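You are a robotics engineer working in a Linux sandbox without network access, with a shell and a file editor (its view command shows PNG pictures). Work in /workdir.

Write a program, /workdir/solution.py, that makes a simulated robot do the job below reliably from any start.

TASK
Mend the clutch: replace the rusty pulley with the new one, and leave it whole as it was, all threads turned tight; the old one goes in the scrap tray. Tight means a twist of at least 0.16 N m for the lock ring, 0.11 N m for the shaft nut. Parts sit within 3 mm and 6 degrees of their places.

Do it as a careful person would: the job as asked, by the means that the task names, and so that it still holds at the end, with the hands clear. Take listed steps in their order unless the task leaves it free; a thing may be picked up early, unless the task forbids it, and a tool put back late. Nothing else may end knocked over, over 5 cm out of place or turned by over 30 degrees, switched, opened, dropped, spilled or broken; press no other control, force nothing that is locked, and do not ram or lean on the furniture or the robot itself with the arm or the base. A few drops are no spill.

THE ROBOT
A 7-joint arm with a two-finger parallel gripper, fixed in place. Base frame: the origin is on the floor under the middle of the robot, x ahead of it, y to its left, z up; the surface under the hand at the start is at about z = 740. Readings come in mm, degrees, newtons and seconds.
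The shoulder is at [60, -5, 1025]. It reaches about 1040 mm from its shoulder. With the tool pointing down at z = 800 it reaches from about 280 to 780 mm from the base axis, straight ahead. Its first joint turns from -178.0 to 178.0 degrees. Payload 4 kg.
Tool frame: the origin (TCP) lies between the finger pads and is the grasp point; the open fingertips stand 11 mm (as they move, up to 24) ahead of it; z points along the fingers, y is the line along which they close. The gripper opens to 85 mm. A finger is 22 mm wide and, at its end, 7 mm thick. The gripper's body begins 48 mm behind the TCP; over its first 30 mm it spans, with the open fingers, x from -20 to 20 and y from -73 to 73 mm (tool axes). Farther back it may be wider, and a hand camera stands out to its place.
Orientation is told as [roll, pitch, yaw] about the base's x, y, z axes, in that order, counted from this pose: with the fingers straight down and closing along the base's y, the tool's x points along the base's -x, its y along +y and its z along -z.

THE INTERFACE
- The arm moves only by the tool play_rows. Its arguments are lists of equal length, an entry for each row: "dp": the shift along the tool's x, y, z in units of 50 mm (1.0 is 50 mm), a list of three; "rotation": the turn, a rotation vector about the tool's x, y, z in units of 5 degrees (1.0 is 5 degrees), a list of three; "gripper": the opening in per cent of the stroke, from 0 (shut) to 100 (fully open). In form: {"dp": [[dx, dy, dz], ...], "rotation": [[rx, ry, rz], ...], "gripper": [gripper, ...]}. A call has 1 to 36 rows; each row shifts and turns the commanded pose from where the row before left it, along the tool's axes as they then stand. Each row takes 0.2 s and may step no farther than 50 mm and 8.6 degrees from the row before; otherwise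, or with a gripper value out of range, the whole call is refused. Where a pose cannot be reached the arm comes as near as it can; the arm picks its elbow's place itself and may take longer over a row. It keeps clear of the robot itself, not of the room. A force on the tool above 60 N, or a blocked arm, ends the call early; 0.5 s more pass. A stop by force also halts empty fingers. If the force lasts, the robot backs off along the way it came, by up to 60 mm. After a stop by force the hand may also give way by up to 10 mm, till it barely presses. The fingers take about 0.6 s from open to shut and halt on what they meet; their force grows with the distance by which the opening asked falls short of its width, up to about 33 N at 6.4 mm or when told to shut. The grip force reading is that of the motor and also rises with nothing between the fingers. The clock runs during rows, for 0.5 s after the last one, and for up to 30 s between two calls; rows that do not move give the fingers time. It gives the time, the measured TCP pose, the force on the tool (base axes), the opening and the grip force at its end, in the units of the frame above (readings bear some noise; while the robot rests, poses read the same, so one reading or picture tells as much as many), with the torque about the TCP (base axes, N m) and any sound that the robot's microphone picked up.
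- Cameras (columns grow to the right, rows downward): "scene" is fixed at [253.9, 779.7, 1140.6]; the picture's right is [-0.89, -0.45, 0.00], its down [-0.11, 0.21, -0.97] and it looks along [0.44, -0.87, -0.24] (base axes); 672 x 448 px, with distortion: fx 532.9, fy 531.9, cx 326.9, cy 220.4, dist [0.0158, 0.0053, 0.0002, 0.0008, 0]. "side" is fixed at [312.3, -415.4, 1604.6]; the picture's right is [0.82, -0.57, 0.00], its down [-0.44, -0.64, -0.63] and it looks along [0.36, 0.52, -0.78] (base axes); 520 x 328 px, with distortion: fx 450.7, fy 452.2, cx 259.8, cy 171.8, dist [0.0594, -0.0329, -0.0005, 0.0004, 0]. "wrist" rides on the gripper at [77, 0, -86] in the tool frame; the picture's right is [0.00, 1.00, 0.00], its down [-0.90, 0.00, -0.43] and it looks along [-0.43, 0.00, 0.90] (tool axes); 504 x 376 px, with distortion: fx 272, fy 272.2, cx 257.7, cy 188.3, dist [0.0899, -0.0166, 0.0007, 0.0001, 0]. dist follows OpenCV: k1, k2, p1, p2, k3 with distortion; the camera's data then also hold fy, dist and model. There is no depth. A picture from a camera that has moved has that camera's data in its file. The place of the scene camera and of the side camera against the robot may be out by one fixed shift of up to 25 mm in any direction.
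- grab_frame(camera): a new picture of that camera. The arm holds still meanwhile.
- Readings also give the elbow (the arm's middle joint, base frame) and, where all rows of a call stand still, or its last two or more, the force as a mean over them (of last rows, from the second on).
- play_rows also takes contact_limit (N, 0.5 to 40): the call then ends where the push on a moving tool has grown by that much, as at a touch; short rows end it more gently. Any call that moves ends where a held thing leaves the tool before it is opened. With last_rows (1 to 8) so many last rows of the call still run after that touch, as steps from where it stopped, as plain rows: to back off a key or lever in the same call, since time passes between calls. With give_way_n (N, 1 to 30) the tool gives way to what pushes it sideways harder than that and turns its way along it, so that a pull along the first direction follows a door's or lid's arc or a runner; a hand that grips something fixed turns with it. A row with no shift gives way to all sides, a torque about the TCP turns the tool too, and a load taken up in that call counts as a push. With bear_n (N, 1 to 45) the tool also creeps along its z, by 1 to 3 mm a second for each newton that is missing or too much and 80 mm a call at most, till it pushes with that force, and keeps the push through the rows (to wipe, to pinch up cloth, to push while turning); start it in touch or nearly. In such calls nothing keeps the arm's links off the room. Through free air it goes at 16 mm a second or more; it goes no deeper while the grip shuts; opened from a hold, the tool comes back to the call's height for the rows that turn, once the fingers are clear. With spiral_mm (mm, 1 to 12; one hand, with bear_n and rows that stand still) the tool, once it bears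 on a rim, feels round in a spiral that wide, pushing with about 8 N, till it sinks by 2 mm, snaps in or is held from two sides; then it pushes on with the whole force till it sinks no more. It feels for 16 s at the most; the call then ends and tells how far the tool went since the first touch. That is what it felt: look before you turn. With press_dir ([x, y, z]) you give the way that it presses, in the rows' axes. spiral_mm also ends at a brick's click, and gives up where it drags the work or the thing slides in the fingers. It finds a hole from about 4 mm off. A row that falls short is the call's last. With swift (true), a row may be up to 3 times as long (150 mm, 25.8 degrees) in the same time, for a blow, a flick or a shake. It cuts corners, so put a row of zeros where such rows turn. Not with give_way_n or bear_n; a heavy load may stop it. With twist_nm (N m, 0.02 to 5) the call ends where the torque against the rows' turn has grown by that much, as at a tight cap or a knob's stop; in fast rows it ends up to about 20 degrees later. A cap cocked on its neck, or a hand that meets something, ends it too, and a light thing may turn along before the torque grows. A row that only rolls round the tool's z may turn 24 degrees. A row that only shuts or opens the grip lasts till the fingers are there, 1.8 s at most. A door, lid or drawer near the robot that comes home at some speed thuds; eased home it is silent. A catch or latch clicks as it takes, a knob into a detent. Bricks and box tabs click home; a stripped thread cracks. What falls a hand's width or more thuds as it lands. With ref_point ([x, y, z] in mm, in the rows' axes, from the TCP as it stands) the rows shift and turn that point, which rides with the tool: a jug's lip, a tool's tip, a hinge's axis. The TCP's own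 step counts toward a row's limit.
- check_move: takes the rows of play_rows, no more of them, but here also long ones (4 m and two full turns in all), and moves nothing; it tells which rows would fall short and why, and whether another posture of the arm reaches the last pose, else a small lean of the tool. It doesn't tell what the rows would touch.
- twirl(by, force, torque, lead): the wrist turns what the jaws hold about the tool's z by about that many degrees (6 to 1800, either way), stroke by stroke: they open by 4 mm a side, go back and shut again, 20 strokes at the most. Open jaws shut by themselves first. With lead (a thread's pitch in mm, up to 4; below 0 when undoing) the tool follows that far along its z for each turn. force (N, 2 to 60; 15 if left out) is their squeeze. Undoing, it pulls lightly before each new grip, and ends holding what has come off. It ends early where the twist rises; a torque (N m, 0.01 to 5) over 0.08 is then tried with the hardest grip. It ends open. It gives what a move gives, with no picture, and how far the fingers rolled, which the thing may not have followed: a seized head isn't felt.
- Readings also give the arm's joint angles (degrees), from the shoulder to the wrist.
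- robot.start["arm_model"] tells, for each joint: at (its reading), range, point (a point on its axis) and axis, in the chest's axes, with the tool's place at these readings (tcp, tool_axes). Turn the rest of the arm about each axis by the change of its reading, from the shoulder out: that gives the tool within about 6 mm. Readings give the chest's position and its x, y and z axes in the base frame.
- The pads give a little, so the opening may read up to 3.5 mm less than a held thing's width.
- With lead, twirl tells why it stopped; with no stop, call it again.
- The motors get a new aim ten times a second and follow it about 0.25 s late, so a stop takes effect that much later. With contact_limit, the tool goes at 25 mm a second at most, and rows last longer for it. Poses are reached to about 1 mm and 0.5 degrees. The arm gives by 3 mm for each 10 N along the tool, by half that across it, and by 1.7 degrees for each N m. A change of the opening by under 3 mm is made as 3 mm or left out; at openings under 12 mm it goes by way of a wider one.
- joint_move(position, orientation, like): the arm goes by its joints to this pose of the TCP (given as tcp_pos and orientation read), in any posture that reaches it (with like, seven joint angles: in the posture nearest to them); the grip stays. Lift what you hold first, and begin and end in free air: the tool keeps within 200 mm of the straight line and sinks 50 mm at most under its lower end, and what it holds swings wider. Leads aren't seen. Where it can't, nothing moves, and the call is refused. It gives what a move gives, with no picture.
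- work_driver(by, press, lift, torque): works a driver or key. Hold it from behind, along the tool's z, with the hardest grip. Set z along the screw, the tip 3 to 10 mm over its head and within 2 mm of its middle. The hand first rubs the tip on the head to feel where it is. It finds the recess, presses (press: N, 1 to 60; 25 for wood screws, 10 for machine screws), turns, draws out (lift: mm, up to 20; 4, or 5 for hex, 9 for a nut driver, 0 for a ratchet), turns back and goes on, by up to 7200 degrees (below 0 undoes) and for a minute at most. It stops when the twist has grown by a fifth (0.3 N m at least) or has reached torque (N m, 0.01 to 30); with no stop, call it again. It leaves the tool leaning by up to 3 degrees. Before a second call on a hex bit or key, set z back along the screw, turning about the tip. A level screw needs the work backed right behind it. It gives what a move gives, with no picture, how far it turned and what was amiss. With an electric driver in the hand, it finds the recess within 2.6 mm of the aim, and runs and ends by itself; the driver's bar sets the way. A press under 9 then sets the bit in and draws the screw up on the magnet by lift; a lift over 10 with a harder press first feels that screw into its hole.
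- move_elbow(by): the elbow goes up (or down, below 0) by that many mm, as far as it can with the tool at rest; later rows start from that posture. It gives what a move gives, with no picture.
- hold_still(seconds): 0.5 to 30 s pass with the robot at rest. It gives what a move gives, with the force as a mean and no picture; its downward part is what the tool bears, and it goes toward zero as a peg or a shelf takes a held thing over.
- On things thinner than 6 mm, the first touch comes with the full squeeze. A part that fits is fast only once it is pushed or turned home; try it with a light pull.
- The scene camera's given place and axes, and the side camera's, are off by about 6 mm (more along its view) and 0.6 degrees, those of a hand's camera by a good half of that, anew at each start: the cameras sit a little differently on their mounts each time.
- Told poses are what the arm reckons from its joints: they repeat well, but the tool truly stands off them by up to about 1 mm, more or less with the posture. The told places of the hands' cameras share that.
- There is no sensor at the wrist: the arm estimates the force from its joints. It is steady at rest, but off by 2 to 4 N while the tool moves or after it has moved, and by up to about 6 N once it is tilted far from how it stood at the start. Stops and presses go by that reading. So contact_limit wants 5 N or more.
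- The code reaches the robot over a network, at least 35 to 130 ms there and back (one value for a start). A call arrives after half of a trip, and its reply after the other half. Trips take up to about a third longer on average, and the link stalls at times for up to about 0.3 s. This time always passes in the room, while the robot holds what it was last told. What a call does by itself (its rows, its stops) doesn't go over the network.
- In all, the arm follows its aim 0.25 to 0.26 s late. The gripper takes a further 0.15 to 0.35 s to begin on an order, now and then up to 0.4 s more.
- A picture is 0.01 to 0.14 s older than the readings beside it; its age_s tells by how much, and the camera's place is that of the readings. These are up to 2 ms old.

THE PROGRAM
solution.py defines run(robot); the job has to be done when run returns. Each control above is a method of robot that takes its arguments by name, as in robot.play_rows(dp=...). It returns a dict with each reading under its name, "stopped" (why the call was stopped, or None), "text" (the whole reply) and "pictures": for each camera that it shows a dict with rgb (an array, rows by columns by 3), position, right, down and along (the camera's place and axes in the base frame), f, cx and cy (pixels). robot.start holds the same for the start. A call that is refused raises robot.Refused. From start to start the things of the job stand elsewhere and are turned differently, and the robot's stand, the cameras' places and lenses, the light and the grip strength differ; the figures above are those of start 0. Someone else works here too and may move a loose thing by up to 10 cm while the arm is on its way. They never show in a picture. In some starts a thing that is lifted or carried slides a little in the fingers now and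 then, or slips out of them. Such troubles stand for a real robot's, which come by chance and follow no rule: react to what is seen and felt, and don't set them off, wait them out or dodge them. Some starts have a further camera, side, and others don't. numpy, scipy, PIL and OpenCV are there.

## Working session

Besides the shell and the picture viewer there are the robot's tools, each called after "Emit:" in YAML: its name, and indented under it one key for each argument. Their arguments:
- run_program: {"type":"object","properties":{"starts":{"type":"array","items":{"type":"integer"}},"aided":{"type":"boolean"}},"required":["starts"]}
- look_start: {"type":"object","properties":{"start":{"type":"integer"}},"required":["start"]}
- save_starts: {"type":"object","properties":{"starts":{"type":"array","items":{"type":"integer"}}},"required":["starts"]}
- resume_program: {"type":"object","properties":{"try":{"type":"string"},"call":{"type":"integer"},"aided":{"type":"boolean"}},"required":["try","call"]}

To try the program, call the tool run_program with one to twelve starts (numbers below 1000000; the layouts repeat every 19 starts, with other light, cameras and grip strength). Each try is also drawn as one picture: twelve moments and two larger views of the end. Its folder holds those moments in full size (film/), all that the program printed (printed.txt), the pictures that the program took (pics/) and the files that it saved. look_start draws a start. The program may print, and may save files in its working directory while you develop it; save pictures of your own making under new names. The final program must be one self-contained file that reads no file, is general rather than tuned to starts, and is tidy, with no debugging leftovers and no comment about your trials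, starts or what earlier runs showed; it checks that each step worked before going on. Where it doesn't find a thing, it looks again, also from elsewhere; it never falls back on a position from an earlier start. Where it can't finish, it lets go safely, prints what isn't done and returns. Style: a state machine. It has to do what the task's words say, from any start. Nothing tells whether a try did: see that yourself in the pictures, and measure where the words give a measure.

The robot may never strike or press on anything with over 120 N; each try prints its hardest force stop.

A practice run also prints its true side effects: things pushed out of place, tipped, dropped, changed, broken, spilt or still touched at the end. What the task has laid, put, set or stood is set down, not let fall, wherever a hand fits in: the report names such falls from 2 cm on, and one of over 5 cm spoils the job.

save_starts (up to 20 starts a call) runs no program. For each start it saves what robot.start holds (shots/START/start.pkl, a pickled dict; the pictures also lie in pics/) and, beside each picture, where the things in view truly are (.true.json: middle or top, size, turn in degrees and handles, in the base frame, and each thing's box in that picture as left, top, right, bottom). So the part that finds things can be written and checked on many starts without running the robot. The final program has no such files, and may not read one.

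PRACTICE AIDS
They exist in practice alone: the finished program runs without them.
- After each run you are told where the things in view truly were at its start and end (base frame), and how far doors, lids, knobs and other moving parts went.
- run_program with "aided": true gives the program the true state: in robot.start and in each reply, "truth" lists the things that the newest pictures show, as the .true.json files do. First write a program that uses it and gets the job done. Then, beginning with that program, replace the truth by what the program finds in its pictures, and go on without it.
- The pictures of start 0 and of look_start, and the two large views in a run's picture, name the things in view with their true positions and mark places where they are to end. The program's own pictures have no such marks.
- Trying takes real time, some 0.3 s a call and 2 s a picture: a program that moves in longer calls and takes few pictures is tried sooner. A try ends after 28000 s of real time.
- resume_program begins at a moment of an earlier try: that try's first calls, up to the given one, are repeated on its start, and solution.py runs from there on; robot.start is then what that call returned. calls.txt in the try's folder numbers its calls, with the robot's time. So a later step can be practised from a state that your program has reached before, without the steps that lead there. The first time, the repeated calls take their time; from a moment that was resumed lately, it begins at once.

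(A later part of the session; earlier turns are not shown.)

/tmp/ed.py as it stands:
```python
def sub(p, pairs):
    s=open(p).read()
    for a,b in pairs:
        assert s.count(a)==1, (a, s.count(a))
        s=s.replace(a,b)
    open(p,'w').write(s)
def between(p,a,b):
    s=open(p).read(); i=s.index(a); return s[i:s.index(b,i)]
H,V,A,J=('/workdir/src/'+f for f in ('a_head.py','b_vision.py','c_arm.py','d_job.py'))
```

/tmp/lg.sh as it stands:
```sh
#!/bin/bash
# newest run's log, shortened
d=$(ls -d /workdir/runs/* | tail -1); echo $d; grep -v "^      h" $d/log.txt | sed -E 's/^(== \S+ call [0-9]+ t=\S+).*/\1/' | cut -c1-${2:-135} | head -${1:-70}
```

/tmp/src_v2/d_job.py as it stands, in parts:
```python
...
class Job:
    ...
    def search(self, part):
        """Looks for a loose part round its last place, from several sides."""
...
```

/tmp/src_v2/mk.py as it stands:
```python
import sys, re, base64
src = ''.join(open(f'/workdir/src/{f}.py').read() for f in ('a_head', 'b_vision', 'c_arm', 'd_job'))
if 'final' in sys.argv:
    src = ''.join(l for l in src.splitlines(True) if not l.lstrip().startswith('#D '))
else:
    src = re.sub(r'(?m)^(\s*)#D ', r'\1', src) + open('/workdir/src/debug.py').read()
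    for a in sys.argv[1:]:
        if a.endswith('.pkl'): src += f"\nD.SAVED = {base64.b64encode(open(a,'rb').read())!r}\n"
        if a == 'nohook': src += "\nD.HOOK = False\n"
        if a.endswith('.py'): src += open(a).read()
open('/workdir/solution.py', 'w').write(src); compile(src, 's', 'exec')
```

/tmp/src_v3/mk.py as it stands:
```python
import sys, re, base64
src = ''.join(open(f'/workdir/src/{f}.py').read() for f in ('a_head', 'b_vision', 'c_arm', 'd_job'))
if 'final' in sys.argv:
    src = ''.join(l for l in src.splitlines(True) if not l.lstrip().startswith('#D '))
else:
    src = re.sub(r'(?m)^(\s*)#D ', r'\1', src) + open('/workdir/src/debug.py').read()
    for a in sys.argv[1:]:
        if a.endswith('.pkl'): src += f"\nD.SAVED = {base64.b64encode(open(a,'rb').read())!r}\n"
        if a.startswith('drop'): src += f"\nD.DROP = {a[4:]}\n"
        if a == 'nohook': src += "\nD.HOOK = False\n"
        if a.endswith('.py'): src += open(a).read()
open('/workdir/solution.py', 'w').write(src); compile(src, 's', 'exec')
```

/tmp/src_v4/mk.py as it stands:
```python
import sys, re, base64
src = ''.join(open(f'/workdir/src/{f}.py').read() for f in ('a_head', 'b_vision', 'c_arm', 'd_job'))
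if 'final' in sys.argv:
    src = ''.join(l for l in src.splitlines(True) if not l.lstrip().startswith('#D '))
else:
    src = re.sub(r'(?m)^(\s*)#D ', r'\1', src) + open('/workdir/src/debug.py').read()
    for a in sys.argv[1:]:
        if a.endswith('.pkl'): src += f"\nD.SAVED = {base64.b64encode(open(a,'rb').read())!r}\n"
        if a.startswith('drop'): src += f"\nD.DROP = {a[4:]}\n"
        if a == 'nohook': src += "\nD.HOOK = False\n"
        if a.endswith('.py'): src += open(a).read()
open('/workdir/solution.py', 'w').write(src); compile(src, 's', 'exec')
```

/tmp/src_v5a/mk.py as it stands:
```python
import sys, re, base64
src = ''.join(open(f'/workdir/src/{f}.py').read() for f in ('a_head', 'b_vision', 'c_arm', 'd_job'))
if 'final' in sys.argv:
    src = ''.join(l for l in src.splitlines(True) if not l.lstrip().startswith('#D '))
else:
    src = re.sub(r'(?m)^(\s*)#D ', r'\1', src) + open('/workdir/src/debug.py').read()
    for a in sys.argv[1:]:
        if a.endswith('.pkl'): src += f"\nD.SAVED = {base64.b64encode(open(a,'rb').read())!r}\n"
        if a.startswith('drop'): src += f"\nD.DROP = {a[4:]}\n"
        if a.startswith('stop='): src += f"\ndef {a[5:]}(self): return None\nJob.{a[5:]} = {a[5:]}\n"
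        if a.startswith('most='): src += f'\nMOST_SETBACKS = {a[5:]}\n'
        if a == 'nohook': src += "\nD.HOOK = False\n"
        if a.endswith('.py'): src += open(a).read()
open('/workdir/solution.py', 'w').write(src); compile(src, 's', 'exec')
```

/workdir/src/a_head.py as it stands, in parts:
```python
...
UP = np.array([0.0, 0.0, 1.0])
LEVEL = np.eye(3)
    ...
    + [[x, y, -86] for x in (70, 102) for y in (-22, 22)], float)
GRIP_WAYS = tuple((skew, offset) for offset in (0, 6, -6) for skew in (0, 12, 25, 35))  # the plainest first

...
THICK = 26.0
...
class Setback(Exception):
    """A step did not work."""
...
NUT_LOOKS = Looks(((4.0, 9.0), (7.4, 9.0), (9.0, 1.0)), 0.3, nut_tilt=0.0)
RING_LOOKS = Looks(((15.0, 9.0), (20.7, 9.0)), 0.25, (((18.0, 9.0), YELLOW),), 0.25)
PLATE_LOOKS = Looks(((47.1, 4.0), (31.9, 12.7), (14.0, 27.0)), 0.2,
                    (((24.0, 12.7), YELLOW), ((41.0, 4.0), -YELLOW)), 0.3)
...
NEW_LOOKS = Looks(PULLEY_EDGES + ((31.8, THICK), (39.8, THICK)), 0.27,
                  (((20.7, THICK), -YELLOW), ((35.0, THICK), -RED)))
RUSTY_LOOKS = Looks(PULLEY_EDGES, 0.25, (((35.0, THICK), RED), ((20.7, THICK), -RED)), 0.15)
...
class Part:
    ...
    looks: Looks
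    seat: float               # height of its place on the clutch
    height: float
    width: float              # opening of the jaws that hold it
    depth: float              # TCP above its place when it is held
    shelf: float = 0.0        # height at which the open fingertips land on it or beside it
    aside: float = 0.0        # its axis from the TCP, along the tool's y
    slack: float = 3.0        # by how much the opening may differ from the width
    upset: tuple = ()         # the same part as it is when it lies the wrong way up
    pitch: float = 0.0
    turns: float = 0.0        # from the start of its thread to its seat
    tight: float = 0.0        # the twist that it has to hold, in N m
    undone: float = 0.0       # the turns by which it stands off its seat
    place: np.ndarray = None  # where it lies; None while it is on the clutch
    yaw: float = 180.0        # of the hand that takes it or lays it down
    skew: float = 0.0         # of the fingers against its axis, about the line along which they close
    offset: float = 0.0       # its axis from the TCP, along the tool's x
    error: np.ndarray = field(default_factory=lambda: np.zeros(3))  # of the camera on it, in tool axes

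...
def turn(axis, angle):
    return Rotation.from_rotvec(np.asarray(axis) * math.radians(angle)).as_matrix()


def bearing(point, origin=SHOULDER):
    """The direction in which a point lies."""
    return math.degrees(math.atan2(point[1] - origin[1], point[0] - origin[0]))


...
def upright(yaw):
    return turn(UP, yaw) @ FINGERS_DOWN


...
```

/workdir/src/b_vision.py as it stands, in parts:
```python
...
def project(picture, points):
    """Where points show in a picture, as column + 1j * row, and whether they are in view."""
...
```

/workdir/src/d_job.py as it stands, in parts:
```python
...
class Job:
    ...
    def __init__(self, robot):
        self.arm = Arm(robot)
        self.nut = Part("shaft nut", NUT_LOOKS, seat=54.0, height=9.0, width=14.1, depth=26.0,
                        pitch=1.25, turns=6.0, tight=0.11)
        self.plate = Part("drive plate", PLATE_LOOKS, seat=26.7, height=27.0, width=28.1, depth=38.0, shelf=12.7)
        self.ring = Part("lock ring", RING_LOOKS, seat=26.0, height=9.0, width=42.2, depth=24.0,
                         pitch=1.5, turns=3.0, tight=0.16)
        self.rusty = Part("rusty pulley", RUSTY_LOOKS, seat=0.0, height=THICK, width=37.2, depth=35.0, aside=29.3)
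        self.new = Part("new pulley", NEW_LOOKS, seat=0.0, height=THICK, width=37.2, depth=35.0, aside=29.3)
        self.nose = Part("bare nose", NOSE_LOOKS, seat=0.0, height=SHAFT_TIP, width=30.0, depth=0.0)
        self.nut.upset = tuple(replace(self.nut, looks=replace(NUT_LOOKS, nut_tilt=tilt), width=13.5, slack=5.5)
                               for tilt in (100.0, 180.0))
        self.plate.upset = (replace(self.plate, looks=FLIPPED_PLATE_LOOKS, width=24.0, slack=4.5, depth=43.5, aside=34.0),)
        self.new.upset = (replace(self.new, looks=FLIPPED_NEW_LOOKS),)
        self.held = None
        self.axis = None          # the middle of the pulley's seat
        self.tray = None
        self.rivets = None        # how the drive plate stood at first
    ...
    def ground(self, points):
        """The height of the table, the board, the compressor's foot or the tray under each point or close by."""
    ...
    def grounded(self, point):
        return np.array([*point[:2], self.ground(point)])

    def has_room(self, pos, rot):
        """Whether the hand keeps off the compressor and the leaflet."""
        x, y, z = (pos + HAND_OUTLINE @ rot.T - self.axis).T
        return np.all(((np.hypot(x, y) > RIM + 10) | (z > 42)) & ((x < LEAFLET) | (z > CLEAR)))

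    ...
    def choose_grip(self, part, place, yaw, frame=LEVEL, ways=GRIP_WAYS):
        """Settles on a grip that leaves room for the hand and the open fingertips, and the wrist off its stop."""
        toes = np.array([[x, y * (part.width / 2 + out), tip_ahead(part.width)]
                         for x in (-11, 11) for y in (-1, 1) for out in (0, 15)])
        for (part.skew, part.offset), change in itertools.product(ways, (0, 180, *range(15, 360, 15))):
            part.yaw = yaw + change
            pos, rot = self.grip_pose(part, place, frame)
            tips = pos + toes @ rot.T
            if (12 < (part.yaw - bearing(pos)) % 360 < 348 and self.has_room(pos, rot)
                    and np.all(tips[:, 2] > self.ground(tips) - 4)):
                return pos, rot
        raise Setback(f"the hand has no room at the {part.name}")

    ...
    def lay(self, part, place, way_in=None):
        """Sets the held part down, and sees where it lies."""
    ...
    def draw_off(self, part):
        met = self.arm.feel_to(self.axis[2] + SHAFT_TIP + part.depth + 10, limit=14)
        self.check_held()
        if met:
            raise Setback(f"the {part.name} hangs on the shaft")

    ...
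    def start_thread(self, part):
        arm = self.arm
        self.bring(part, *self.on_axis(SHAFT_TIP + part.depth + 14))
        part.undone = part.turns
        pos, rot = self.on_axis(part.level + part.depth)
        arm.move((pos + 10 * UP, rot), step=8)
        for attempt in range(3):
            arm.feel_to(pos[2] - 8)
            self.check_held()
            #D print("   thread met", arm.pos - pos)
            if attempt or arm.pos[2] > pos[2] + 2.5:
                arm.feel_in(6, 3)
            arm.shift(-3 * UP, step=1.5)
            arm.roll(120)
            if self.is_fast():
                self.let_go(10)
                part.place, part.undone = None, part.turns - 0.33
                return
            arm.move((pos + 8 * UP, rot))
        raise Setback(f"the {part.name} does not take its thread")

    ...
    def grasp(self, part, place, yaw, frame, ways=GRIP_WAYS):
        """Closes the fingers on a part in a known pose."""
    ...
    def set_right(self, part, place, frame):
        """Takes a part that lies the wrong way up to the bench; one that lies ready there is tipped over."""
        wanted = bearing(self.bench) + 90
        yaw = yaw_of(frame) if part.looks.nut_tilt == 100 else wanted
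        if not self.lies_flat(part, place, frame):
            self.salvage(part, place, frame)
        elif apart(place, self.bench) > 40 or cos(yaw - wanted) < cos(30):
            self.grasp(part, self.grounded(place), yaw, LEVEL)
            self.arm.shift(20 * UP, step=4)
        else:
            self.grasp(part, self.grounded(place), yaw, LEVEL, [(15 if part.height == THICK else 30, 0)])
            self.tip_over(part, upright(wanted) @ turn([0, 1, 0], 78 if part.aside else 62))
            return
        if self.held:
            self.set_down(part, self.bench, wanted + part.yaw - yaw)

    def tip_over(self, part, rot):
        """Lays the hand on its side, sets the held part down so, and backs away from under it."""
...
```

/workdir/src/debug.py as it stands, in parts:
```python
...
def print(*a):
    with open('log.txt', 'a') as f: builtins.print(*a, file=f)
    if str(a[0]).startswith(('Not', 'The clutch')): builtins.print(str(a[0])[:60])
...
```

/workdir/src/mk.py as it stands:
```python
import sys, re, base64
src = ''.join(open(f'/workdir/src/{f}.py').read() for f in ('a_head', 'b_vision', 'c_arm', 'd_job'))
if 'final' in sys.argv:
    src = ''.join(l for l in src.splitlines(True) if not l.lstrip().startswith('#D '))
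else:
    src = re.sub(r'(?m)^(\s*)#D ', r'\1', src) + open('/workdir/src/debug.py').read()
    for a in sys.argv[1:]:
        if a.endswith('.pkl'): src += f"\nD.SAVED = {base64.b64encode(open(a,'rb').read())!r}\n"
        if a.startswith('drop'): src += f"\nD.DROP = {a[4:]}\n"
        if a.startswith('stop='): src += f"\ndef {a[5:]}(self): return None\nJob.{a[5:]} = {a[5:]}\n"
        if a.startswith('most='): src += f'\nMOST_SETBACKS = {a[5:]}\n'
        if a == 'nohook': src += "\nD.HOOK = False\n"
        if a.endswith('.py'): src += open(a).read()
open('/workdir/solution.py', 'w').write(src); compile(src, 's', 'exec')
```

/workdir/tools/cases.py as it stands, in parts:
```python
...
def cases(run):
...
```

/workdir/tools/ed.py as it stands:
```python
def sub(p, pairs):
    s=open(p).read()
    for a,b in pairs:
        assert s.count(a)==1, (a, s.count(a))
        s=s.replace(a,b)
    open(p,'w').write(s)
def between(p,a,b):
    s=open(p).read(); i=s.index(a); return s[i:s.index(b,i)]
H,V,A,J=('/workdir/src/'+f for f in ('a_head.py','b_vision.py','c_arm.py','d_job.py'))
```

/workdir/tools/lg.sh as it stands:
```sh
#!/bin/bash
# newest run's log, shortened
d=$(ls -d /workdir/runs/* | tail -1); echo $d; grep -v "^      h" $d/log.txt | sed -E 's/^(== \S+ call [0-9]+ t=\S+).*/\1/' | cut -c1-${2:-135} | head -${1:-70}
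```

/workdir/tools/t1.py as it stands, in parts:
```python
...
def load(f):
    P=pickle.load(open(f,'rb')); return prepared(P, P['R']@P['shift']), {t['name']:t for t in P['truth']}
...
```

Emit:
resume_program:
  try: "049_start3"
  call: 58
  aided: true

```text
start 3: the program ran to its end; ended at 515 s after 93 calls; force stops 0; side effects: none; picture: runs/068_start3/film.png
truly, at the start (base frame, mm): new pulley middle [698.0, 293.0, 762.0], turned -107.0 degrees; drive plate middle [661.0, 80.0, 893.0], turned -90.0 degrees; shaft nut middle [661.0, 80.0, 911.0], turned -90.0 degrees; rusty pulley middle [661.0, 80.0, 866.0], turned -90.0 degrees; scrap tray top [681.0, -135.0, 753.0], turned -90.0 degrees; small compressor middle [661.0, 80.0, 833.0], turned -90.0 degrees; clutch repair board middle [646.0, 80.0, 744.0], turned -90.0 degrees
truly, at the end (base frame, mm): new pulley middle [698.0, 293.0, 762.0], turned -107.0 degrees; drive plate middle [661.0, 80.0, 893.0], turned -90.0 degrees; shaft nut middle [493.0, 117.0, 744.0], turned -22.0 degrees; rusty pulley middle [661.0, 80.0, 866.0], turned -90.0 degrees; scrap tray top [681.0, -135.0, 753.0], turned -90.0 degrees; small compressor middle [661.0, 80.0, 833.0], turned -90.0 degrees; clutch repair board middle [646.0, 80.0, 744.0], turned -90.0 degrees; scrap tray middle [681.0, -135.0, 763.0], turned -90.0 degrees; clutch leaflet middle [914.0, 71.0, 873.0], turned -89.0 degrees
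Not done:
```

```bash
/tmp/lg.sh 50 120
```

```text
/workdir/runs/068_start3
== recover call 59 t=0
   sighting shaft nut [490.7 115.6 749.2] 0.89
   pose shaft nut 0 [491.2 116.7 740.3] [-74.   5.] 54 0.78 shaft [491, 117, 744] y-7 t0
   pose shaft nut 1 [489.2 118.  741.1] [-51.  11.] 136 0.39 
   pose shaft nut 2 [489.5 115.9 739.9] [-2. 14.] 354 0.63 
== remove_nut call 72 t=296.4
   see shaft nut [491.8 115.1 740.2] 0.76
   landing error 5.3
   take shaft nut [490.2 114.5 774.1] 0.0 33.7
Setback: the shaft nut is not gripped.
== recover call 81 t=323.1
   sighting shaft nut [491.8 117.9 749.2] 0.85
   pose shaft nut 0 [491.5 118.2 740.1] [-42.   3.] 168 0.76 shaft [492, 119, 744] y-11 t0
   pose shaft nut 1 [489.7 120.3 740.7] [-64.  14.] 130 0.39 
   pose shaft nut 2 [491.5 116.1 739.6] [75. 14.] 216 0.62 
== remove_nut call 94 t=358.1
   see shaft nut [492.1 117.2 740.2] 0.76
   landing error 5.4
   take shaft nut [490.3 118.  774.2] 0.0 33.9
Setback: the shaft nut is not gripped.
== recover call 103 t=385.3
   sighting shaft nut [492.1 117.2 749.2] 0.85
   pose shaft nut 0 [491.4 116.8 740.4] [-4.  5.] 344 0.76 shaft [492, 118, 744] y-16 t0
   pose shaft nut 1 [490.3 119.  740.7] [-41.  11.] 136 0.39 
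   pose shaft nut 2 [492.  115.1 740.1] [74. 14.] 159 0.63 
== remove_nut call 116 t=419.3
   see shaft nut [492.3 115.8 740.2] 0.78
   landing error 5.4
   take shaft nut [489.7 116.5 774. ] 0.0 33.9
Setback: the shaft nut is not gripped.
== recover call 125 t=446.8
   sighting shaft nut [491.6 117.2 749.2] 0.85
   pose shaft nut 0 [491.7 116.7 740.2] [-11.   2.] 282 0.78 shaft [492, 118, 744] y-18 t0
   pose shaft nut 1 [489.9 118.7 740.8] [-37.  12.] 138 0.39 
   pose shaft nut 2 [492.8 114.9 739.8] [104.  14.] 215 0.63 
== remove_nut call 138 t=481.4
   see shaft nut [492.4 116.  740.2] 0.77
   landing error 5.2
   take shaft nut [490.3 116.7 773.9] 0.0 33.4
Setback: the shaft nut is not gripped.
== give_up call 147 t=508.7
Not done: taking off the shaft nut; taking off the drive plate; taking off the lock ring; putting the rusty pulley in th
== give_up call 151 t=514.8
```

```bash
cd /workdir; cat > /tmp/e4.py <<'EOF'
exec(open('/tmp/ed.py').read())
sub(H, [("GRIP_WAYS = tuple((skew, offset) for offset in (0, 6, -6) for skew in (0, 12, 25, 35))  # the plainest first",
         "GRIP_WAYS = tuple(itertools.product((0, 12, 25, 35), (0, 7, -7)))  # skew and offset, the plainest first")])
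sub(J, [('''            if (12 < (part.yaw - bearing(pos)) % 360 < 348 and self.has_room(pos, rot)
                    and np.all(tips[:, 2] > self.ground(tips) - 4)):
''', '''            floor = self.ground(tips)
            if (12 < (part.yaw - bearing(pos)) % 360 < 348 and self.has_room(pos, rot)
                    and np.all(tips[:, 2] > np.where(floor > self.ground(place), floor, floor - 4))):
''')])
EOF
python3 /tmp/e4.py; python3 src/mk.py nohook runs/049_start3/s058_recover.pkl most=4 stop=remove_plate
```

```text
(no output)
```

Emit:
resume_program:
  try: "049_start3"
  call: 58
  aided: true

```text
start 3: the program ran to its end; ended at 335 s after 32 calls; force stops 0; side effects: none; picture: runs/069_start3/film.png
truly, at the start (base frame, mm): new pulley middle [698.0, 293.0, 762.0], turned -107.0 degrees; drive plate middle [661.0, 80.0, 893.0], turned -90.0 degrees; shaft nut middle [661.0, 80.0, 911.0], turned -90.0 degrees; rusty pulley middle [661.0, 80.0, 866.0], turned -90.0 degrees; scrap tray top [681.0, -135.0, 753.0], turned -90.0 degrees; small compressor middle [661.0, 80.0, 833.0], turned -90.0 degrees; clutch repair board middle [646.0, 80.0, 744.0], turned -90.0 degrees
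truly, at the end (base frame, mm): new pulley middle [698.0, 293.0, 762.0], turned -107.0 degrees; drive plate middle [661.0, 80.0, 893.0], turned -90.0 degrees; shaft nut middle [410.0, 80.0, 744.0], turned -7.0 degrees; rusty pulley middle [661.0, 80.0, 866.0], turned -90.0 degrees; scrap tray top [681.0, -135.0, 753.0], turned -90.0 degrees; clutch repair board middle [646.0, 80.0, 744.0], turned -90.0 degrees; small compressor middle [661.0, 80.0, 833.0], turned -90.0 degrees; scrap tray middle [681.0, -135.0, 763.0], turned -90.0 degrees
```

```bash
/tmp/lg.sh 30 120; cd /workdir; python3 src/mk.py nohook runs/049_start4/s120_recover.pkl most=4 stop=loosen_pulley
```

```text
/workdir/runs/069_start3
== recover call 59 t=0
   sighting shaft nut [490.7 115.6 749.2] 0.88
   pose shaft nut 0 [491.1 116.3 740.6] [-51.   2.] 53 0.78 shaft [491, 117, 744] y-7 t0
   pose shaft nut 1 [489.1 118.  741.1] [-54.  12.] 135 0.4 
   pose shaft nut 2 [489.5 115.7 740.2] [ 5. 14.] 54 0.62 
== remove_nut call 72 t=296.4
   see shaft nut [491.5 116.3 740.2] 0.67
   landing error 0.1
   take shaft nut [484.7 116.9 766.2] 16.0 43.4
   lay error 0.3
   see shaft nut [409.8  79.6 740. ] 0.65
== remove_plate call 89 t=334.7
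== give_up call 90 t=334.7
```

Emit:
resume_program:
  try: "049_start4"
  call: 120
  aided: true

```text
start 4: the program ran to its end; ended at 548 s after 34 calls; force stops 0; side effects: none; picture: runs/070_start4/film.png
truly, at the start (base frame, mm): new pulley middle [660.0, 114.0, 762.0], turned 131.0 degrees; drive plate middle [611.0, -120.0, 893.0], turned -90.0 degrees; shaft nut middle [611.0, -120.0, 911.0], turned -90.0 degrees; rusty pulley middle [611.0, -120.0, 866.0], turned -90.0 degrees; scrap tray top [631.0, -335.0, 753.0], turned -90.0 degrees; small compressor middle [611.0, -120.0, 833.0], turned -90.0 degrees
truly, at the end (base frame, mm): new pulley middle [660.0, 114.0, 762.0], turned 131.0 degrees; drive plate middle [360.0, -240.0, 753.0], turned -92.0 degrees; lock ring middle [362.0, 10.0, 744.0], turned 53.0 degrees; shaft nut middle [361.0, -115.0, 744.0], turned -150.0 degrees; rusty pulley middle [611.0, -120.0, 866.0], turned -90.0 degrees; scrap tray top [631.0, -335.0, 753.0], turned -90.0 degrees; clutch repair board middle [596.0, -120.0, 744.0], turned -90.0 degrees; small compressor middle [611.0, -120.0, 833.0], turned -90.0 degrees; scrap tray middle [631.0, -335.0, 763.0], turned -90.0 degrees
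```

```bash
/tmp/lg.sh 40 120
```

```text
/workdir/runs/070_start4
== recover call 121 t=0
   sighting lock ring [527.6 -79.1 749.4] 0.61
   pose lock ring 0 [530.5 -79.3 754.4] [-176.   15.] 219 0.88 lock [529, -79, 758] y-111 t14
== remove_ring call 134 t=506.1
   see lock ring [530.2 -79.3 749.4] 0.65
   landing error 2.2
   take lock ring [526.2 -80.8 778.1] 42.2 31.6
   lay error -1.6
   see lock ring [362.1  10.1 740. ] 0.48
== loosen_pulley call 153 t=547.7
== give_up call 154 t=547.7
```

```bash
cd /workdir; grep -n "== recover call 100" -A3 runs/049_start9/log.txt | cut -c1-330; grep -n "== recover call 190" -A3 runs/049_start5/log.txt | cut -c1-330; grep -h "lock \[[^|]*t1[5-8][0-9]" runs/04[4-9]*/log.txt runs/05*/log.txt | grep "^== fit_plate" | cut -c1-300 | head; python3 src/mk.py nohook runs/049_start9/s100_recover.pkl most=4
```

```text
39:== recover call 100 t=435.4 axis [661.1  29.8 853.5] new [632, 268, 762] y-178 t0 | drive [409, -93, 753] y-90 t0 | shaft [409, 32, 744] y150 t0 | rusty [661, 30, 866] y-90 t0 | scrap [681, -185, 763] y-90 t0 | small [661, 30, 833] y-90 t0 | lock [518, 43, 753] y57 t180
40-   pose lock ring [659.9  29.4 878.1] 56 12 0.29 lock [518, 43, 753] y57 t180
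41-   take lock ring [664.5  33.8 905.9] 28.9 32.9
42-Setback: the lock ring is not gripped.
94:== recover call 190 t=609.6 axis [661.   80.7 853.8] new [713, 306, 762] y126 t0 | drive [412, -45, 753] y-90 t0 | shaft [413, 80, 744] y150 t0 | rusty [662, 84, 894] y-107 t16 | scrap [681, -134, 763] y-90 t0 | small [661, 81, 833] y-90 t0 | lock [411, 205, 744] y60 t180
95-   pose rusty pulley [660.4  81.4 880.1] 78 15 0.81 rusty [662, 84, 894] y-107 t16
96-   bore [ 0.  -2.1 -6.2] [-2.4, 0.8, -0.5]
97-Setback: the finger does not get into the bore.
```

Emit:
resume_program:
  try: "049_start9"
  call: 100
  aided: true

```text
start 9: the program ran to its end; ended at 3332 s after 662 calls; force stops 0; side effects: none; picture: runs/071_start9/film.png
truly, at the start (base frame, mm): new pulley middle [632.0, 268.0, 762.0], turned -178.0 degrees; drive plate middle [661.0, 30.0, 893.0], turned -90.0 degrees; shaft nut middle [661.0, 30.0, 911.0], turned -90.0 degrees; rusty pulley middle [661.0, 30.0, 866.0], turned -90.0 degrees; scrap tray top [681.0, -185.0, 753.0], turned -90.0 degrees
truly, at the end (base frame, mm): new pulley middle [661.0, 31.0, 866.0], turned -4.0 degrees; drive plate middle [409.0, -93.0, 753.0], turned -90.0 degrees; lock ring middle [661.0, 31.0, 883.0], turned -42.0 degrees; shaft nut middle [409.0, 32.0, 744.0], turned 150.0 degrees; rusty pulley middle [686.0, -186.0, 766.0], turned -22.0 degrees; scrap tray top [681.0, -184.0, 753.0], turned -90.0 degrees; small compressor middle [661.0, 31.0, 833.0], turned -90.0 degrees; clutch repair board middle [646.0, 31.0, 744.0], turned -90.0 degrees; clutch leaflet middle [911.0, 30.0, 873.0], turned -90.0 degrees; scrap tray middle [681.0, -184.0, 763.0], turned -90.0 degrees
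Not done:
```

```bash
/tmp/lg.sh 200 130 | grep -v "rise\|see \|recentre\|landing\|in hand" | head -90
```

```text
/workdir/runs/071_start9
== recover call 101 t=0
   pose lock ring 0 [647.8  51.7 931.6] [157.   7.] 271 0.31 lock [518, 43, 753] y57 t180
   sighting lock ring [517.2  42.7 749.5] 0.61
   pose lock ring 0 [517.8  43.5 748. ] [-124.    1.] 176 0.88 lock [518, 43, 753] y57 t180
== remove_ring call 121 t=476.4
   take lock ring [519.5  43.4 773.5] 42.2 32.5
   lay error 0.4
== loosen_pulley call 138 t=510.4
== scrap_pulley call 175 t=594.0
   in tray [ 680.4 -185.1  753. ] [-50.7 -50.7   0. ] 0.0
   perched rusty pulley [0.4 1.4 0. ] 0.76 0.34
   bore [-0.2 -2.1 -2.7] [-0.1, 3.3, 4.6]
   take rusty pulley [652.8  69.8 907. ] 37.1 32.9
   lay error 1.5
   in tray [ 679.4 -185.1  753. ] [ 5.2 -0.7  0. ] 0.79
== fetch_pulley call 197 t=631.5
   take new pulley [605.8 256.1 784.7] 37.1 32.5
   perch lag [-0.1  1.2  2.8] [0.4, 2.9, 4.1]
== seat_pulley call 216 t=672.8
   perched new pulley [-0.7  1.1 -0. ] 0.64 0.28
   top 26.0 26.1
== fit_ring call 236 t=714.3
   take lock ring [350.6 127.8 764.3] 42.2 32.7
   thread met [ 0.6  0.4 -4.5]
   pull 8.3 [0.6, 0.9, -2.5]
   thread met [ 0.5  0.3 -6.3]
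      > 261 the tool went since the first touch: [0.8, -0.3, 0.0]
   stop: stopped in row 4: it sank and bears again, or is held from t [662.6  29.8 901.6]
   pull 7.7 [1.2, -0.5, -0.9]
   thread met [ 0.2  0.2 -6.3]
      > 267 the tool went since the first touch: [-0.5, -0.2, 0.0]
   pull 2.2 [4.4, 1.5, -1.9]
   twirl {'by': 720, 'force': 20, 'lead': 1.5, 'torque': 0.20800000000000002} [660.7  30.4 905.8] -1 61.2 720.0 
   twirl {'by': 720, 'force': 20, 'lead': 1.5, 'torque': 0.20800000000000002} [661.   29.  903.1] 118 61.9 720.0 
   twirl {'by': 720, 'force': 20, 'lead': 1.5, 'torque': 0.20800000000000002} [660.9  30.8 902.3] 118 60.9 720.0 
   twirl {'by': 720, 'force': 20, 'lead': 1.5, 'torque': 0.20800000000000002} [661.   30.8 904.8] 118 60.9 720.0 
   twirl {'by': 720, 'force': 20, 'lead': 1.5, 'torque': 0.20800000000000002} [660.7  29.8 902.6] 118 60.9 720.0 
   twist -0.04 110.1 40.8 lock [661, 30, 883] y-114 t180
   twist 0.01 102.3 40.8 lock [661, 30, 883] y-122 t180
   twist 0.0 94.3 40.8 lock [661, 30, 883] y-130 t180
   twist 0.0 86.1 40.8 lock [661, 30, 883] y-138 t180
   twist -0.01 78.3 40.8 lock [661, 30, 883] y-146 t180
   twist 0.0 70.3 40.8 lock [661, 30, 883] y-154 t180
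   twist 0.0 62.4 40.8 lock [661, 30, 883] y-162 t180
   top 35.0 34.9
   twirl {'by': 720, 'force': 20, 'lead': 1.5, 'torque': 0.20800000000000002} [661.3  30.3 902.6] 0 60.9 720.0 
   twirl {'by': 720, 'force': 20, 'lead': 1.5, 'torque': 0.20800000000000002} [660.8  29.8 904.8] 119 60.9 720.0 
   twirl {'by': 720, 'force': 20, 'lead': 1.5, 'torque': 0.20800000000000002} [660.7  30.2 903. ] 118 60.9 720.0 
   twirl {'by': 720, 'force': 20, 'lead': 1.5, 'torque': 0.20800000000000002} [660.9  30.7 902.2] 118 60.9 720.0 
   twirl {'by': 720, 'force': 20, 'lead': 1.5, 'torque': 0.20800000000000002} [661.1  29.9 903.5] 117 60.9 720.0 
   twist -0.01 109.6 40.5 lock [661, 30, 883] y-175 t180
   twist 0.0 101.4 40.5 lock [661, 30, 883] y176 t180
   twist -0.01 93.7 40.5 lock [661, 30, 883] y169 t180
   twist 0.0 85.5 40.5 lock [661, 30, 883] y160 t180
   twist 0.0 77.6 40.5 lock [661, 30, 883] y153 t180
   twist -0.01 69.7 40.5 lock [661, 30, 883] y145 t180
   twist -0.01 61.6 40.5 lock [661, 30, 883] y137 t180
   top 35.0 35.0
   twirl {'by': 720, 'force': 20, 'lead': 1.5, 'torque': 0.20800000000000002} [661.1  30.6 902.9] 0 60.9 720.0 
   twirl {'by': 720, 'force': 20, 'lead': 1.5, 'torque': 0.20800000000000002} [660.9  30.7 902.5] 119 60.9 720.0 
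   twirl {'by': 720, 'force': 20, 'lead': 1.5, 'torque': 0.20800000000000002} [660.9  29.6 902.8] 119 60.9 720.0 
   twirl {'by': 720, 'force': 20, 'lead': 1.5, 'torque': 0.20800000000000002} [660.9  30.8 904. ] 119 60.9 720.0 
   twirl {'by': 720, 'force': 20, 'lead': 1.5, 'torque': 0.20800000000000002} [660.9  30.1 904.4] 119 60.9 720.0 
   twist -0.01 111.0 40.5 lock [661, 31, 883] y126 t180
   twist -0.01 103.0 40.5 lock [661, 30, 883] y118 t180
   twist -0.01 94.9 40.5 lock [661, 30, 883] y110 t180
   twist 0.0 87.0 40.5 lock [661, 30, 883] y102 t180
   twist 0.0 79.2 40.5 lock [660, 31, 883] y94 t180
   twist 0.0 71.1 40.5 lock [661, 30, 883] y86 t180
   twist -0.01 63.2 40.5 lock [661, 31, 883] y78 t180
   top 35.0 34.9
Setback: the lock ring does not get tight.
== recover call 430 t=1905.3
   pose lock ring 0 [660.1  30.9 878.7] [18.  3.] 48 0.91 lock [661, 31, 883] y78 t180
   grasp 311.92252289736393 0 0 [-0.2 -0.7 -0.1] [-1.0, 1.1, 0.3]
   take lock ring [661.4  30.8 903.3] 42.2 33.0
   pull 8.1 [-0.3, 0.8, -1.8]
   lay error 0.5
== fit_ring call 455 t=1958.7
   take lock ring [409.6 157.  764.5] 41.5 32.7
   thread met [ 0.6 -0.4 -4.5]
   pull 8.2 [0.0, 0.6, -0.8]
   thread met [ 0.4 -0.1 -6.3]
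      > 477 the tool went since the first touch: [0.1, -0.1, 0.0]
   stop: stopped in row 4: it sank and bears again, or is held from t [661.6  29.7 901.7]
   pull 7.5 [-0.3, 0.0, -1.4]
   thread met [ 0.7 -0.  -6.4]
      > 483 the tool went since the first touch: [0.0, 1.0, 0.1]
   stop: stopped in row 4: it sank and bears again, or is held from t [661.7  30.6 901.8]
```

```bash
cd /workdir; cat > /tmp/w6.py <<'EOF'
exec(open('/workdir/tools/cases.py').read().split("if __name__ == '__main__':\n    for r")[0])
rows = []
for r, k in (('071_start9', 1), ('070_start4', 0)):
    c = cases(r)[k]; row = []
    for f in c['files']:
        P = load(f)[0]
        px, _ = project(P, c['found'][None] + 5 * UP); x, y = int(px[0].real), int(px[0].imag)
        im = cv2.copyMakeBorder(P['rgb'], 60, 60, 60, 60, cv2.BORDER_CONSTANT)[y:y + 120, x:x + 120]
        row.append(cv2.resize(im, None, fx=3, fy=3, interpolation=cv2.INTER_CUBIC))
    rows.append(np.hstack(row))
row = []
for r in ('053_start19', '053_start22', '053_start25'):
    P, T = load(sorted(glob.glob(f'/workdir/runs/{r}/p*_fit_ring.pkl'))[1])
    px, _ = project(P, np.array([T['lock ring']['centre']], float)); x, y = int(px[0].real), int(px[0].imag)
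    im = cv2.copyMakeBorder(P['rgb'], 60, 60, 60, 60, cv2.BORDER_CONSTANT)[y:y + 120, x:x + 120]
    row.append(cv2.resize(im, None, fx=3, fy=3, interpolation=cv2.INTER_CUBIC))
rows.append(np.hstack(row))
cv2.imwrite('/tmp/v.png', np.vstack(rows)[..., ::-1])
EOF
python3 /tmp/w6.py
```

```text
(no output)
```

View /tmp/v.png

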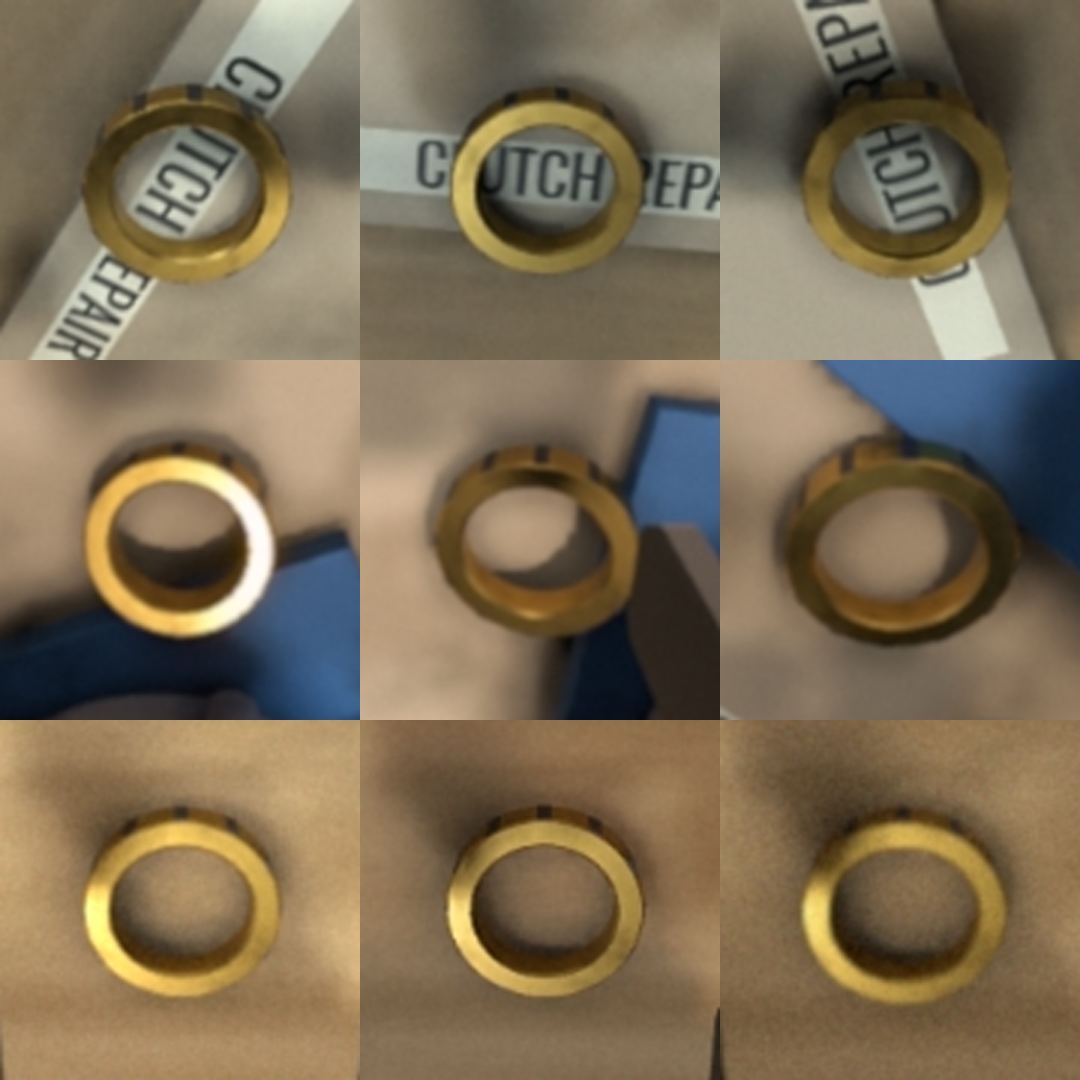

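```bash
cd /workdir; python3 - <<'EOF'
import glob,re
R={'ring':[], 'nut':[]}
for f in sorted(glob.glob('runs/04[4-9]*/log.txt')+glob.glob('runs/05*/log.txt')):
    st=None; first=True
    for l in open(f):
        if l.startswith('== '): st=l.split()[1]; first=True
        m=re.search(r'thread met \[(.*)\]',l)
        if m and first: R['ring' if 'ring' in st else 'nut'].append(float(m.group(1).split()[2])); first=False
for k,v in R.items(): print(k, sorted(v))
EOF
```

```text
ring [-0.5, -0.5, -0.4, -0.4, -0.4, -0.4, -0.3, -0.3, -0.3, -0.2, -0.2, -0.1, -0.1, -0.1, -0.1, 0.0, 0.0, 0.1, 0.1, 0.1, 0.1, 0.2, 0.3, 0.3, 0.3, 0.4, 0.5, 0.5, 0.6, 0.7]
nut [-7.8, -1.2, -1.0, -1.0, -1.0, -0.9, -0.9, -0.8, -0.8, -0.8, -0.7, -0.7, -0.6, -0.6, -0.5, -0.5, -0.3, -0.3, -0.3, -0.3, -0.3, -0.2, -0.2, -0.1, 0.0, 0.2]
```

```bash
cd /workdir; cat > /tmp/e5.py <<'EOF'
exec(open('/tmp/ed.py').read())
sub(H, [('''    upset: tuple = ()         # the same part as it is when it lies the wrong way up
''', '''    upset: tuple = ()         # the same part as it is when it lies the wrong way up
    tipping: tuple = ()       # the skew of the grip and the slant of the hand that turn it over
''')])
old = between(J, '        self.nut = Part("shaft nut"', '        self.nose = Part(')
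new = '''        self.nut = Part("shaft nut", NUT_LOOKS, seat=54.0, height=9.0, width=14.1, depth=26.0, tipping=(30, 62),
                        pitch=1.25, turns=6.0, tight=0.11)
        self.plate = Part("drive plate", PLATE_LOOKS, seat=26.7, height=27.0, width=28.1, depth=38.0, shelf=12.7,
                          tipping=(30, 78))
        self.ring = Part("lock ring", RING_LOOKS, seat=26.0, height=9.0, width=42.2, depth=24.0, tipping=(40, 72),
                         pitch=1.5, turns=3.0, tight=0.16)
        self.rusty = Part("rusty pulley", RUSTY_LOOKS, seat=0.0, height=THICK, width=37.2, depth=35.0, aside=29.3)
        self.new = replace(self.rusty, name="new pulley", looks=NEW_LOOKS, tipping=(15, 78))
'''
sub(J, [(old, new),
('''            self.grasp(part, self.grounded(place), yaw, LEVEL, [(15 if part.height == THICK else 30, 0)])
            self.tip_over(part, upright(wanted) @ turn([0, 1, 0], 78 if part.aside else 62))
''', '''            skew, slant = part.tipping
            self.grasp(part, self.grounded(place), yaw, LEVEL, [(skew, 0)])
            self.tip_over(part, upright(wanted) @ turn([0, 1, 0], slant))
'''),
('''            #D print("   thread met", arm.pos - pos)
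''', '''            #D print("   thread met", arm.pos - pos)
            if not attempt and arm.pos[2] < pos[2] - 2.8:
                self.draw_off(part)
                self.lay(part, self.bench)
                self.set_right(part, part.place, LEVEL)
                raise Setback(f"the {part.name} slid past its thread and has been turned over")
''')])
EOF
python3 /tmp/e5.py; grep -n "error" src/d_job.py | grep -v "#D"; ls runs/071_start9 | grep '^s' | head -12; python3 src/mk.py nohook runs/071_start9/s236_fit_ring.pkl most=4 stop=fit_plate; grep -c . runs/071_start9/calls.txt; sed -n 232,238p runs/071_start9/calls.txt | cut -c1-100
```

```text
158:            place = self.grounded(place - rot @ part.error)
174:            error = arm.pos[2] - landing
177:            if -3 < error < spare + 5:
178:                arm.move((pos + (error if error < 3 else max(error - spare + 0.7, 0)) * UP, rot), step=5)
183:                return error < 3 and not part.skew and not part.offset
231:            part.error = self.arm.rot.T @ (seen - part.place)
950:            part.place, part.error = place, np.zeros(3)
s101_recover.pkl
s121_remove_ring.pkl
s138_loosen_pulley.pkl
s175_scrap_pulley.pkl
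s197_fetch_pulley.pkl
s216_seat_pulley.pkl
s236_fit_ring.pkl
s430_recover.pkl
s455_fit_ring.pkl
s488_recover.pkl
s515_fit_ring.pkl
s548_recover.pkl
762
232 709.5 s play_rows
233 712.1 s play_rows
234 713.4 s play_rows
235 714.3 s play_rows
236 714.4 s grab_frame
237 715.9 s play_rows
238 715.9 s grab_frame
```

Emit:
resume_program:
  try: "071_start9"
  call: 236
  aided: true

```text
start 9: the program ran to its end; ended at 985 s after 102 calls; force stops 0; side effects: none; picture: runs/072_start9/film.png
truly, at the start (base frame, mm): new pulley middle [632.0, 268.0, 762.0], turned -178.0 degrees; drive plate middle [661.0, 30.0, 893.0], turned -90.0 degrees; shaft nut middle [661.0, 30.0, 911.0], turned -90.0 degrees; rusty pulley middle [661.0, 30.0, 866.0], turned -90.0 degrees; scrap tray top [681.0, -185.0, 753.0], turned -90.0 degrees
truly, at the end (base frame, mm): new pulley middle [661.0, 30.0, 866.0], turned 77.0 degrees; drive plate middle [409.0, -93.0, 753.0], turned -90.0 degrees; lock ring middle [661.0, 31.0, 884.0], turned 46.0 degrees; shaft nut middle [409.0, 32.0, 744.0], turned 150.0 degrees; rusty pulley middle [686.0, -186.0, 766.0], turned -22.0 degrees; scrap tray top [681.0, -184.0, 753.0], turned -90.0 degrees; small compressor middle [661.0, 31.0, 833.0], turned -90.0 degrees; clutch repair board middle [646.0, 30.0, 744.0], turned -90.0 degrees; clutch leaflet middle [911.0, 30.0, 873.0], turned -90.0 degrees; scrap tray middle [681.0, -184.0, 763.0], turned -90.0 degrees
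```

```bash
/tmp/lg.sh 60 130
```

```text
/workdir/runs/072_start9
== fit_ring call 237 t=0
   recentre new pulley [661.5  29.8 853.5] 0.67
   see lock ring [371.4 135.2 740. ] 0.52
   see lock ring [350.3 127.8 740.5] 0.65
   see lock ring [349.9 127.8 740.5] 0.64
   landing error 0.0
   take lock ring [349.8 128.5 764.1] 42.2 32.7
   in hand lock ring [-0.3 -0.3  0. ] 0.5
   thread met [ 0.2 -0.3 -4.8]
   lay error -0.4
   see lock ring [426.5 285.1 740.5] 0.8
   grasp 127.88058668635308 40 0 [-0.2  0.2  0.3] [1.8, 0.1, -2.2]
   take lock ring [430.1 279.8 766.4] 40.8 32.3
   tipped [ 0.6  0.5 22.2] 40.8 lock [440, 267, 764] y42 t69
     back [-29.6  39.3  38.8] lock [431, 284, 744] y47 t0
Setback: the lock ring slid past its thread and has been turned over.
== recover call 278 t=796.6
   sighting lock ring [431.5 283.7 749.5] 0.82
   pose lock ring 0 [431.  284.3 739.1] [-154.    1.] 151 0.88 lock [431, 284, 744] y47 t0
== fit_ring call 292 t=824.6
   recentre new pulley [661.5  29.8 853.5] 0.66
   see lock ring [431.6 283.6 740.5] 0.8
   landing error 0.0
   take lock ring [431.6 282.9 763.9] 40.8 32.8
   in hand lock ring [-0.8 -0.3 -0. ] 0.49
   thread met [0.6 0.2 0. ]
   pull 0.0 [-1.2, -0.7, -17.5]
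   twirl {'by': 720, 'force': 20, 'lead': 1.5, 'torque': 0.20800000000000002} [661.3  30.2 903.9] 0 60.9 720.0 
   twirl {'by': 720, 'force': 20, 'lead': 1.5, 'torque': 0.20800000000000002} [661.1  30.  902.9] 128 60.9 211.0 the twist at the 
   twist 0.24 120.5 40.5 lock [661, 31, 884] y46 t0
   twist 0.55 112.2 41.5 lock [661, 31, 884] y46 t0
   top 35.0 35.3
The lock ring is down and holds a twist of 0.55 N m.
== fit_plate call 337 t=984.5
== give_up call 338 t=984.5
```

```bash
cd /workdir; cp -r src /tmp/src_v5b; python3 src/mk.py nohook runs/046_start18/s097_recover.pkl most=4 stop=remove_ring
```

```text
(no output)
```

Emit:
resume_program:
  try: "046_start18"
  call: 97
  aided: true

```text
refused: try: one of 061_start16, 062_start10, 063_start16, 064_start10, 065_start15, 066_start0, 067_start0, 068_start3, 069_start3, 070_start4, 071_start9, 072_start9
```

```bash
/tmp/lg.sh 50 130; cd /workdir; python3 src/mk.py nohook runs/049_start12/s056_recover.pkl most=4 stop=remove_plate
```

```text
/workdir/runs/072_start9
== fit_ring call 237 t=0
   recentre new pulley [661.5  29.8 853.5] 0.67
   see lock ring [371.4 135.2 740. ] 0.52
   see lock ring [350.3 127.8 740.5] 0.65
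   see lock ring [349.9 127.8 740.5] 0.64
   landing error 0.0
   take lock ring [349.8 128.5 764.1] 42.2 32.7
   in hand lock ring [-0.3 -0.3  0. ] 0.5
   thread met [ 0.2 -0.3 -4.8]
   lay error -0.4
   see lock ring [426.5 285.1 740.5] 0.8
   grasp 127.88058668635308 40 0 [-0.2  0.2  0.3] [1.8, 0.1, -2.2]
   take lock ring [430.1 279.8 766.4] 40.8 32.3
   tipped [ 0.6  0.5 22.2] 40.8 lock [440, 267, 764] y42 t69
     back [-29.6  39.3  38.8] lock [431, 284, 744] y47 t0
Setback: the lock ring slid past its thread and has been turned over.
== recover call 278 t=796.6
   sighting lock ring [431.5 283.7 749.5] 0.82
   pose lock ring 0 [431.  284.3 739.1] [-154.    1.] 151 0.88 lock [431, 284, 744] y47 t0
== fit_ring call 292 t=824.6
   recentre new pulley [661.5  29.8 853.5] 0.66
   see lock ring [431.6 283.6 740.5] 0.8
   landing error 0.0
   take lock ring [431.6 282.9 763.9] 40.8 32.8
   in hand lock ring [-0.8 -0.3 -0. ] 0.49
   thread met [0.6 0.2 0. ]
   pull 0.0 [-1.2, -0.7, -17.5]
   twirl {'by': 720, 'force': 20, 'lead': 1.5, 'torque': 0.20800000000000002} [661.3  30.2 903.9] 0 60.9 720.0 
   twirl {'by': 720, 'force': 20, 'lead': 1.5, 'torque': 0.20800000000000002} [661.1  30.  902.9] 128 60.9 211.0 the twist at the 
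   twist 0.24 120.5 40.5 lock [661, 31, 884] y46 t0
   twist 0.55 112.2 41.5 lock [661, 31, 884] y46 t0
   top 35.0 35.3
The lock ring is down and holds a twist of 0.55 N m.
== fit_plate call 337 t=984.5
== give_up call 338 t=984.5
```

Emit:
resume_program:
  try: "049_start12"
  call: 56
  aided: true

```text
start 12: the program ran to its end; ended at 812 s after 235 calls; force stops 0; side effects: none; picture: runs/073_start12/film.png
truly, at the start (base frame, mm): new pulley middle [625.0, 67.0, 762.0], turned 71.0 degrees; drive plate middle [611.0, -120.0, 893.0], turned -90.0 degrees; shaft nut middle [611.0, -120.0, 911.0], turned -90.0 degrees; rusty pulley middle [611.0, -120.0, 866.0], turned -90.0 degrees; scrap tray top [631.0, -335.0, 753.0], turned -90.0 degrees; small compressor middle [611.0, -120.0, 833.0], turned -90.0 degrees
truly, at the end (base frame, mm): new pulley middle [625.0, 67.0, 762.0], turned 71.0 degrees; drive plate middle [611.0, -120.0, 893.0], turned -90.0 degrees; shaft nut middle [377.0, 136.0, 748.0], turned 3.0 degrees; rusty pulley middle [611.0, -120.0, 866.0], turned -90.0 degrees; scrap tray top [631.0, -335.0, 753.0], turned -90.0 degrees; small compressor middle [611.0, -120.0, 833.0], turned -90.0 degrees; clutch repair board middle [596.0, -120.0, 744.0], turned -90.0 degrees; clutch leaflet middle [861.0, -81.0, 873.0], turned -88.0 degrees; scrap tray middle [631.0, -335.0, 763.0], turned -90.0 degrees
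Not done:
```

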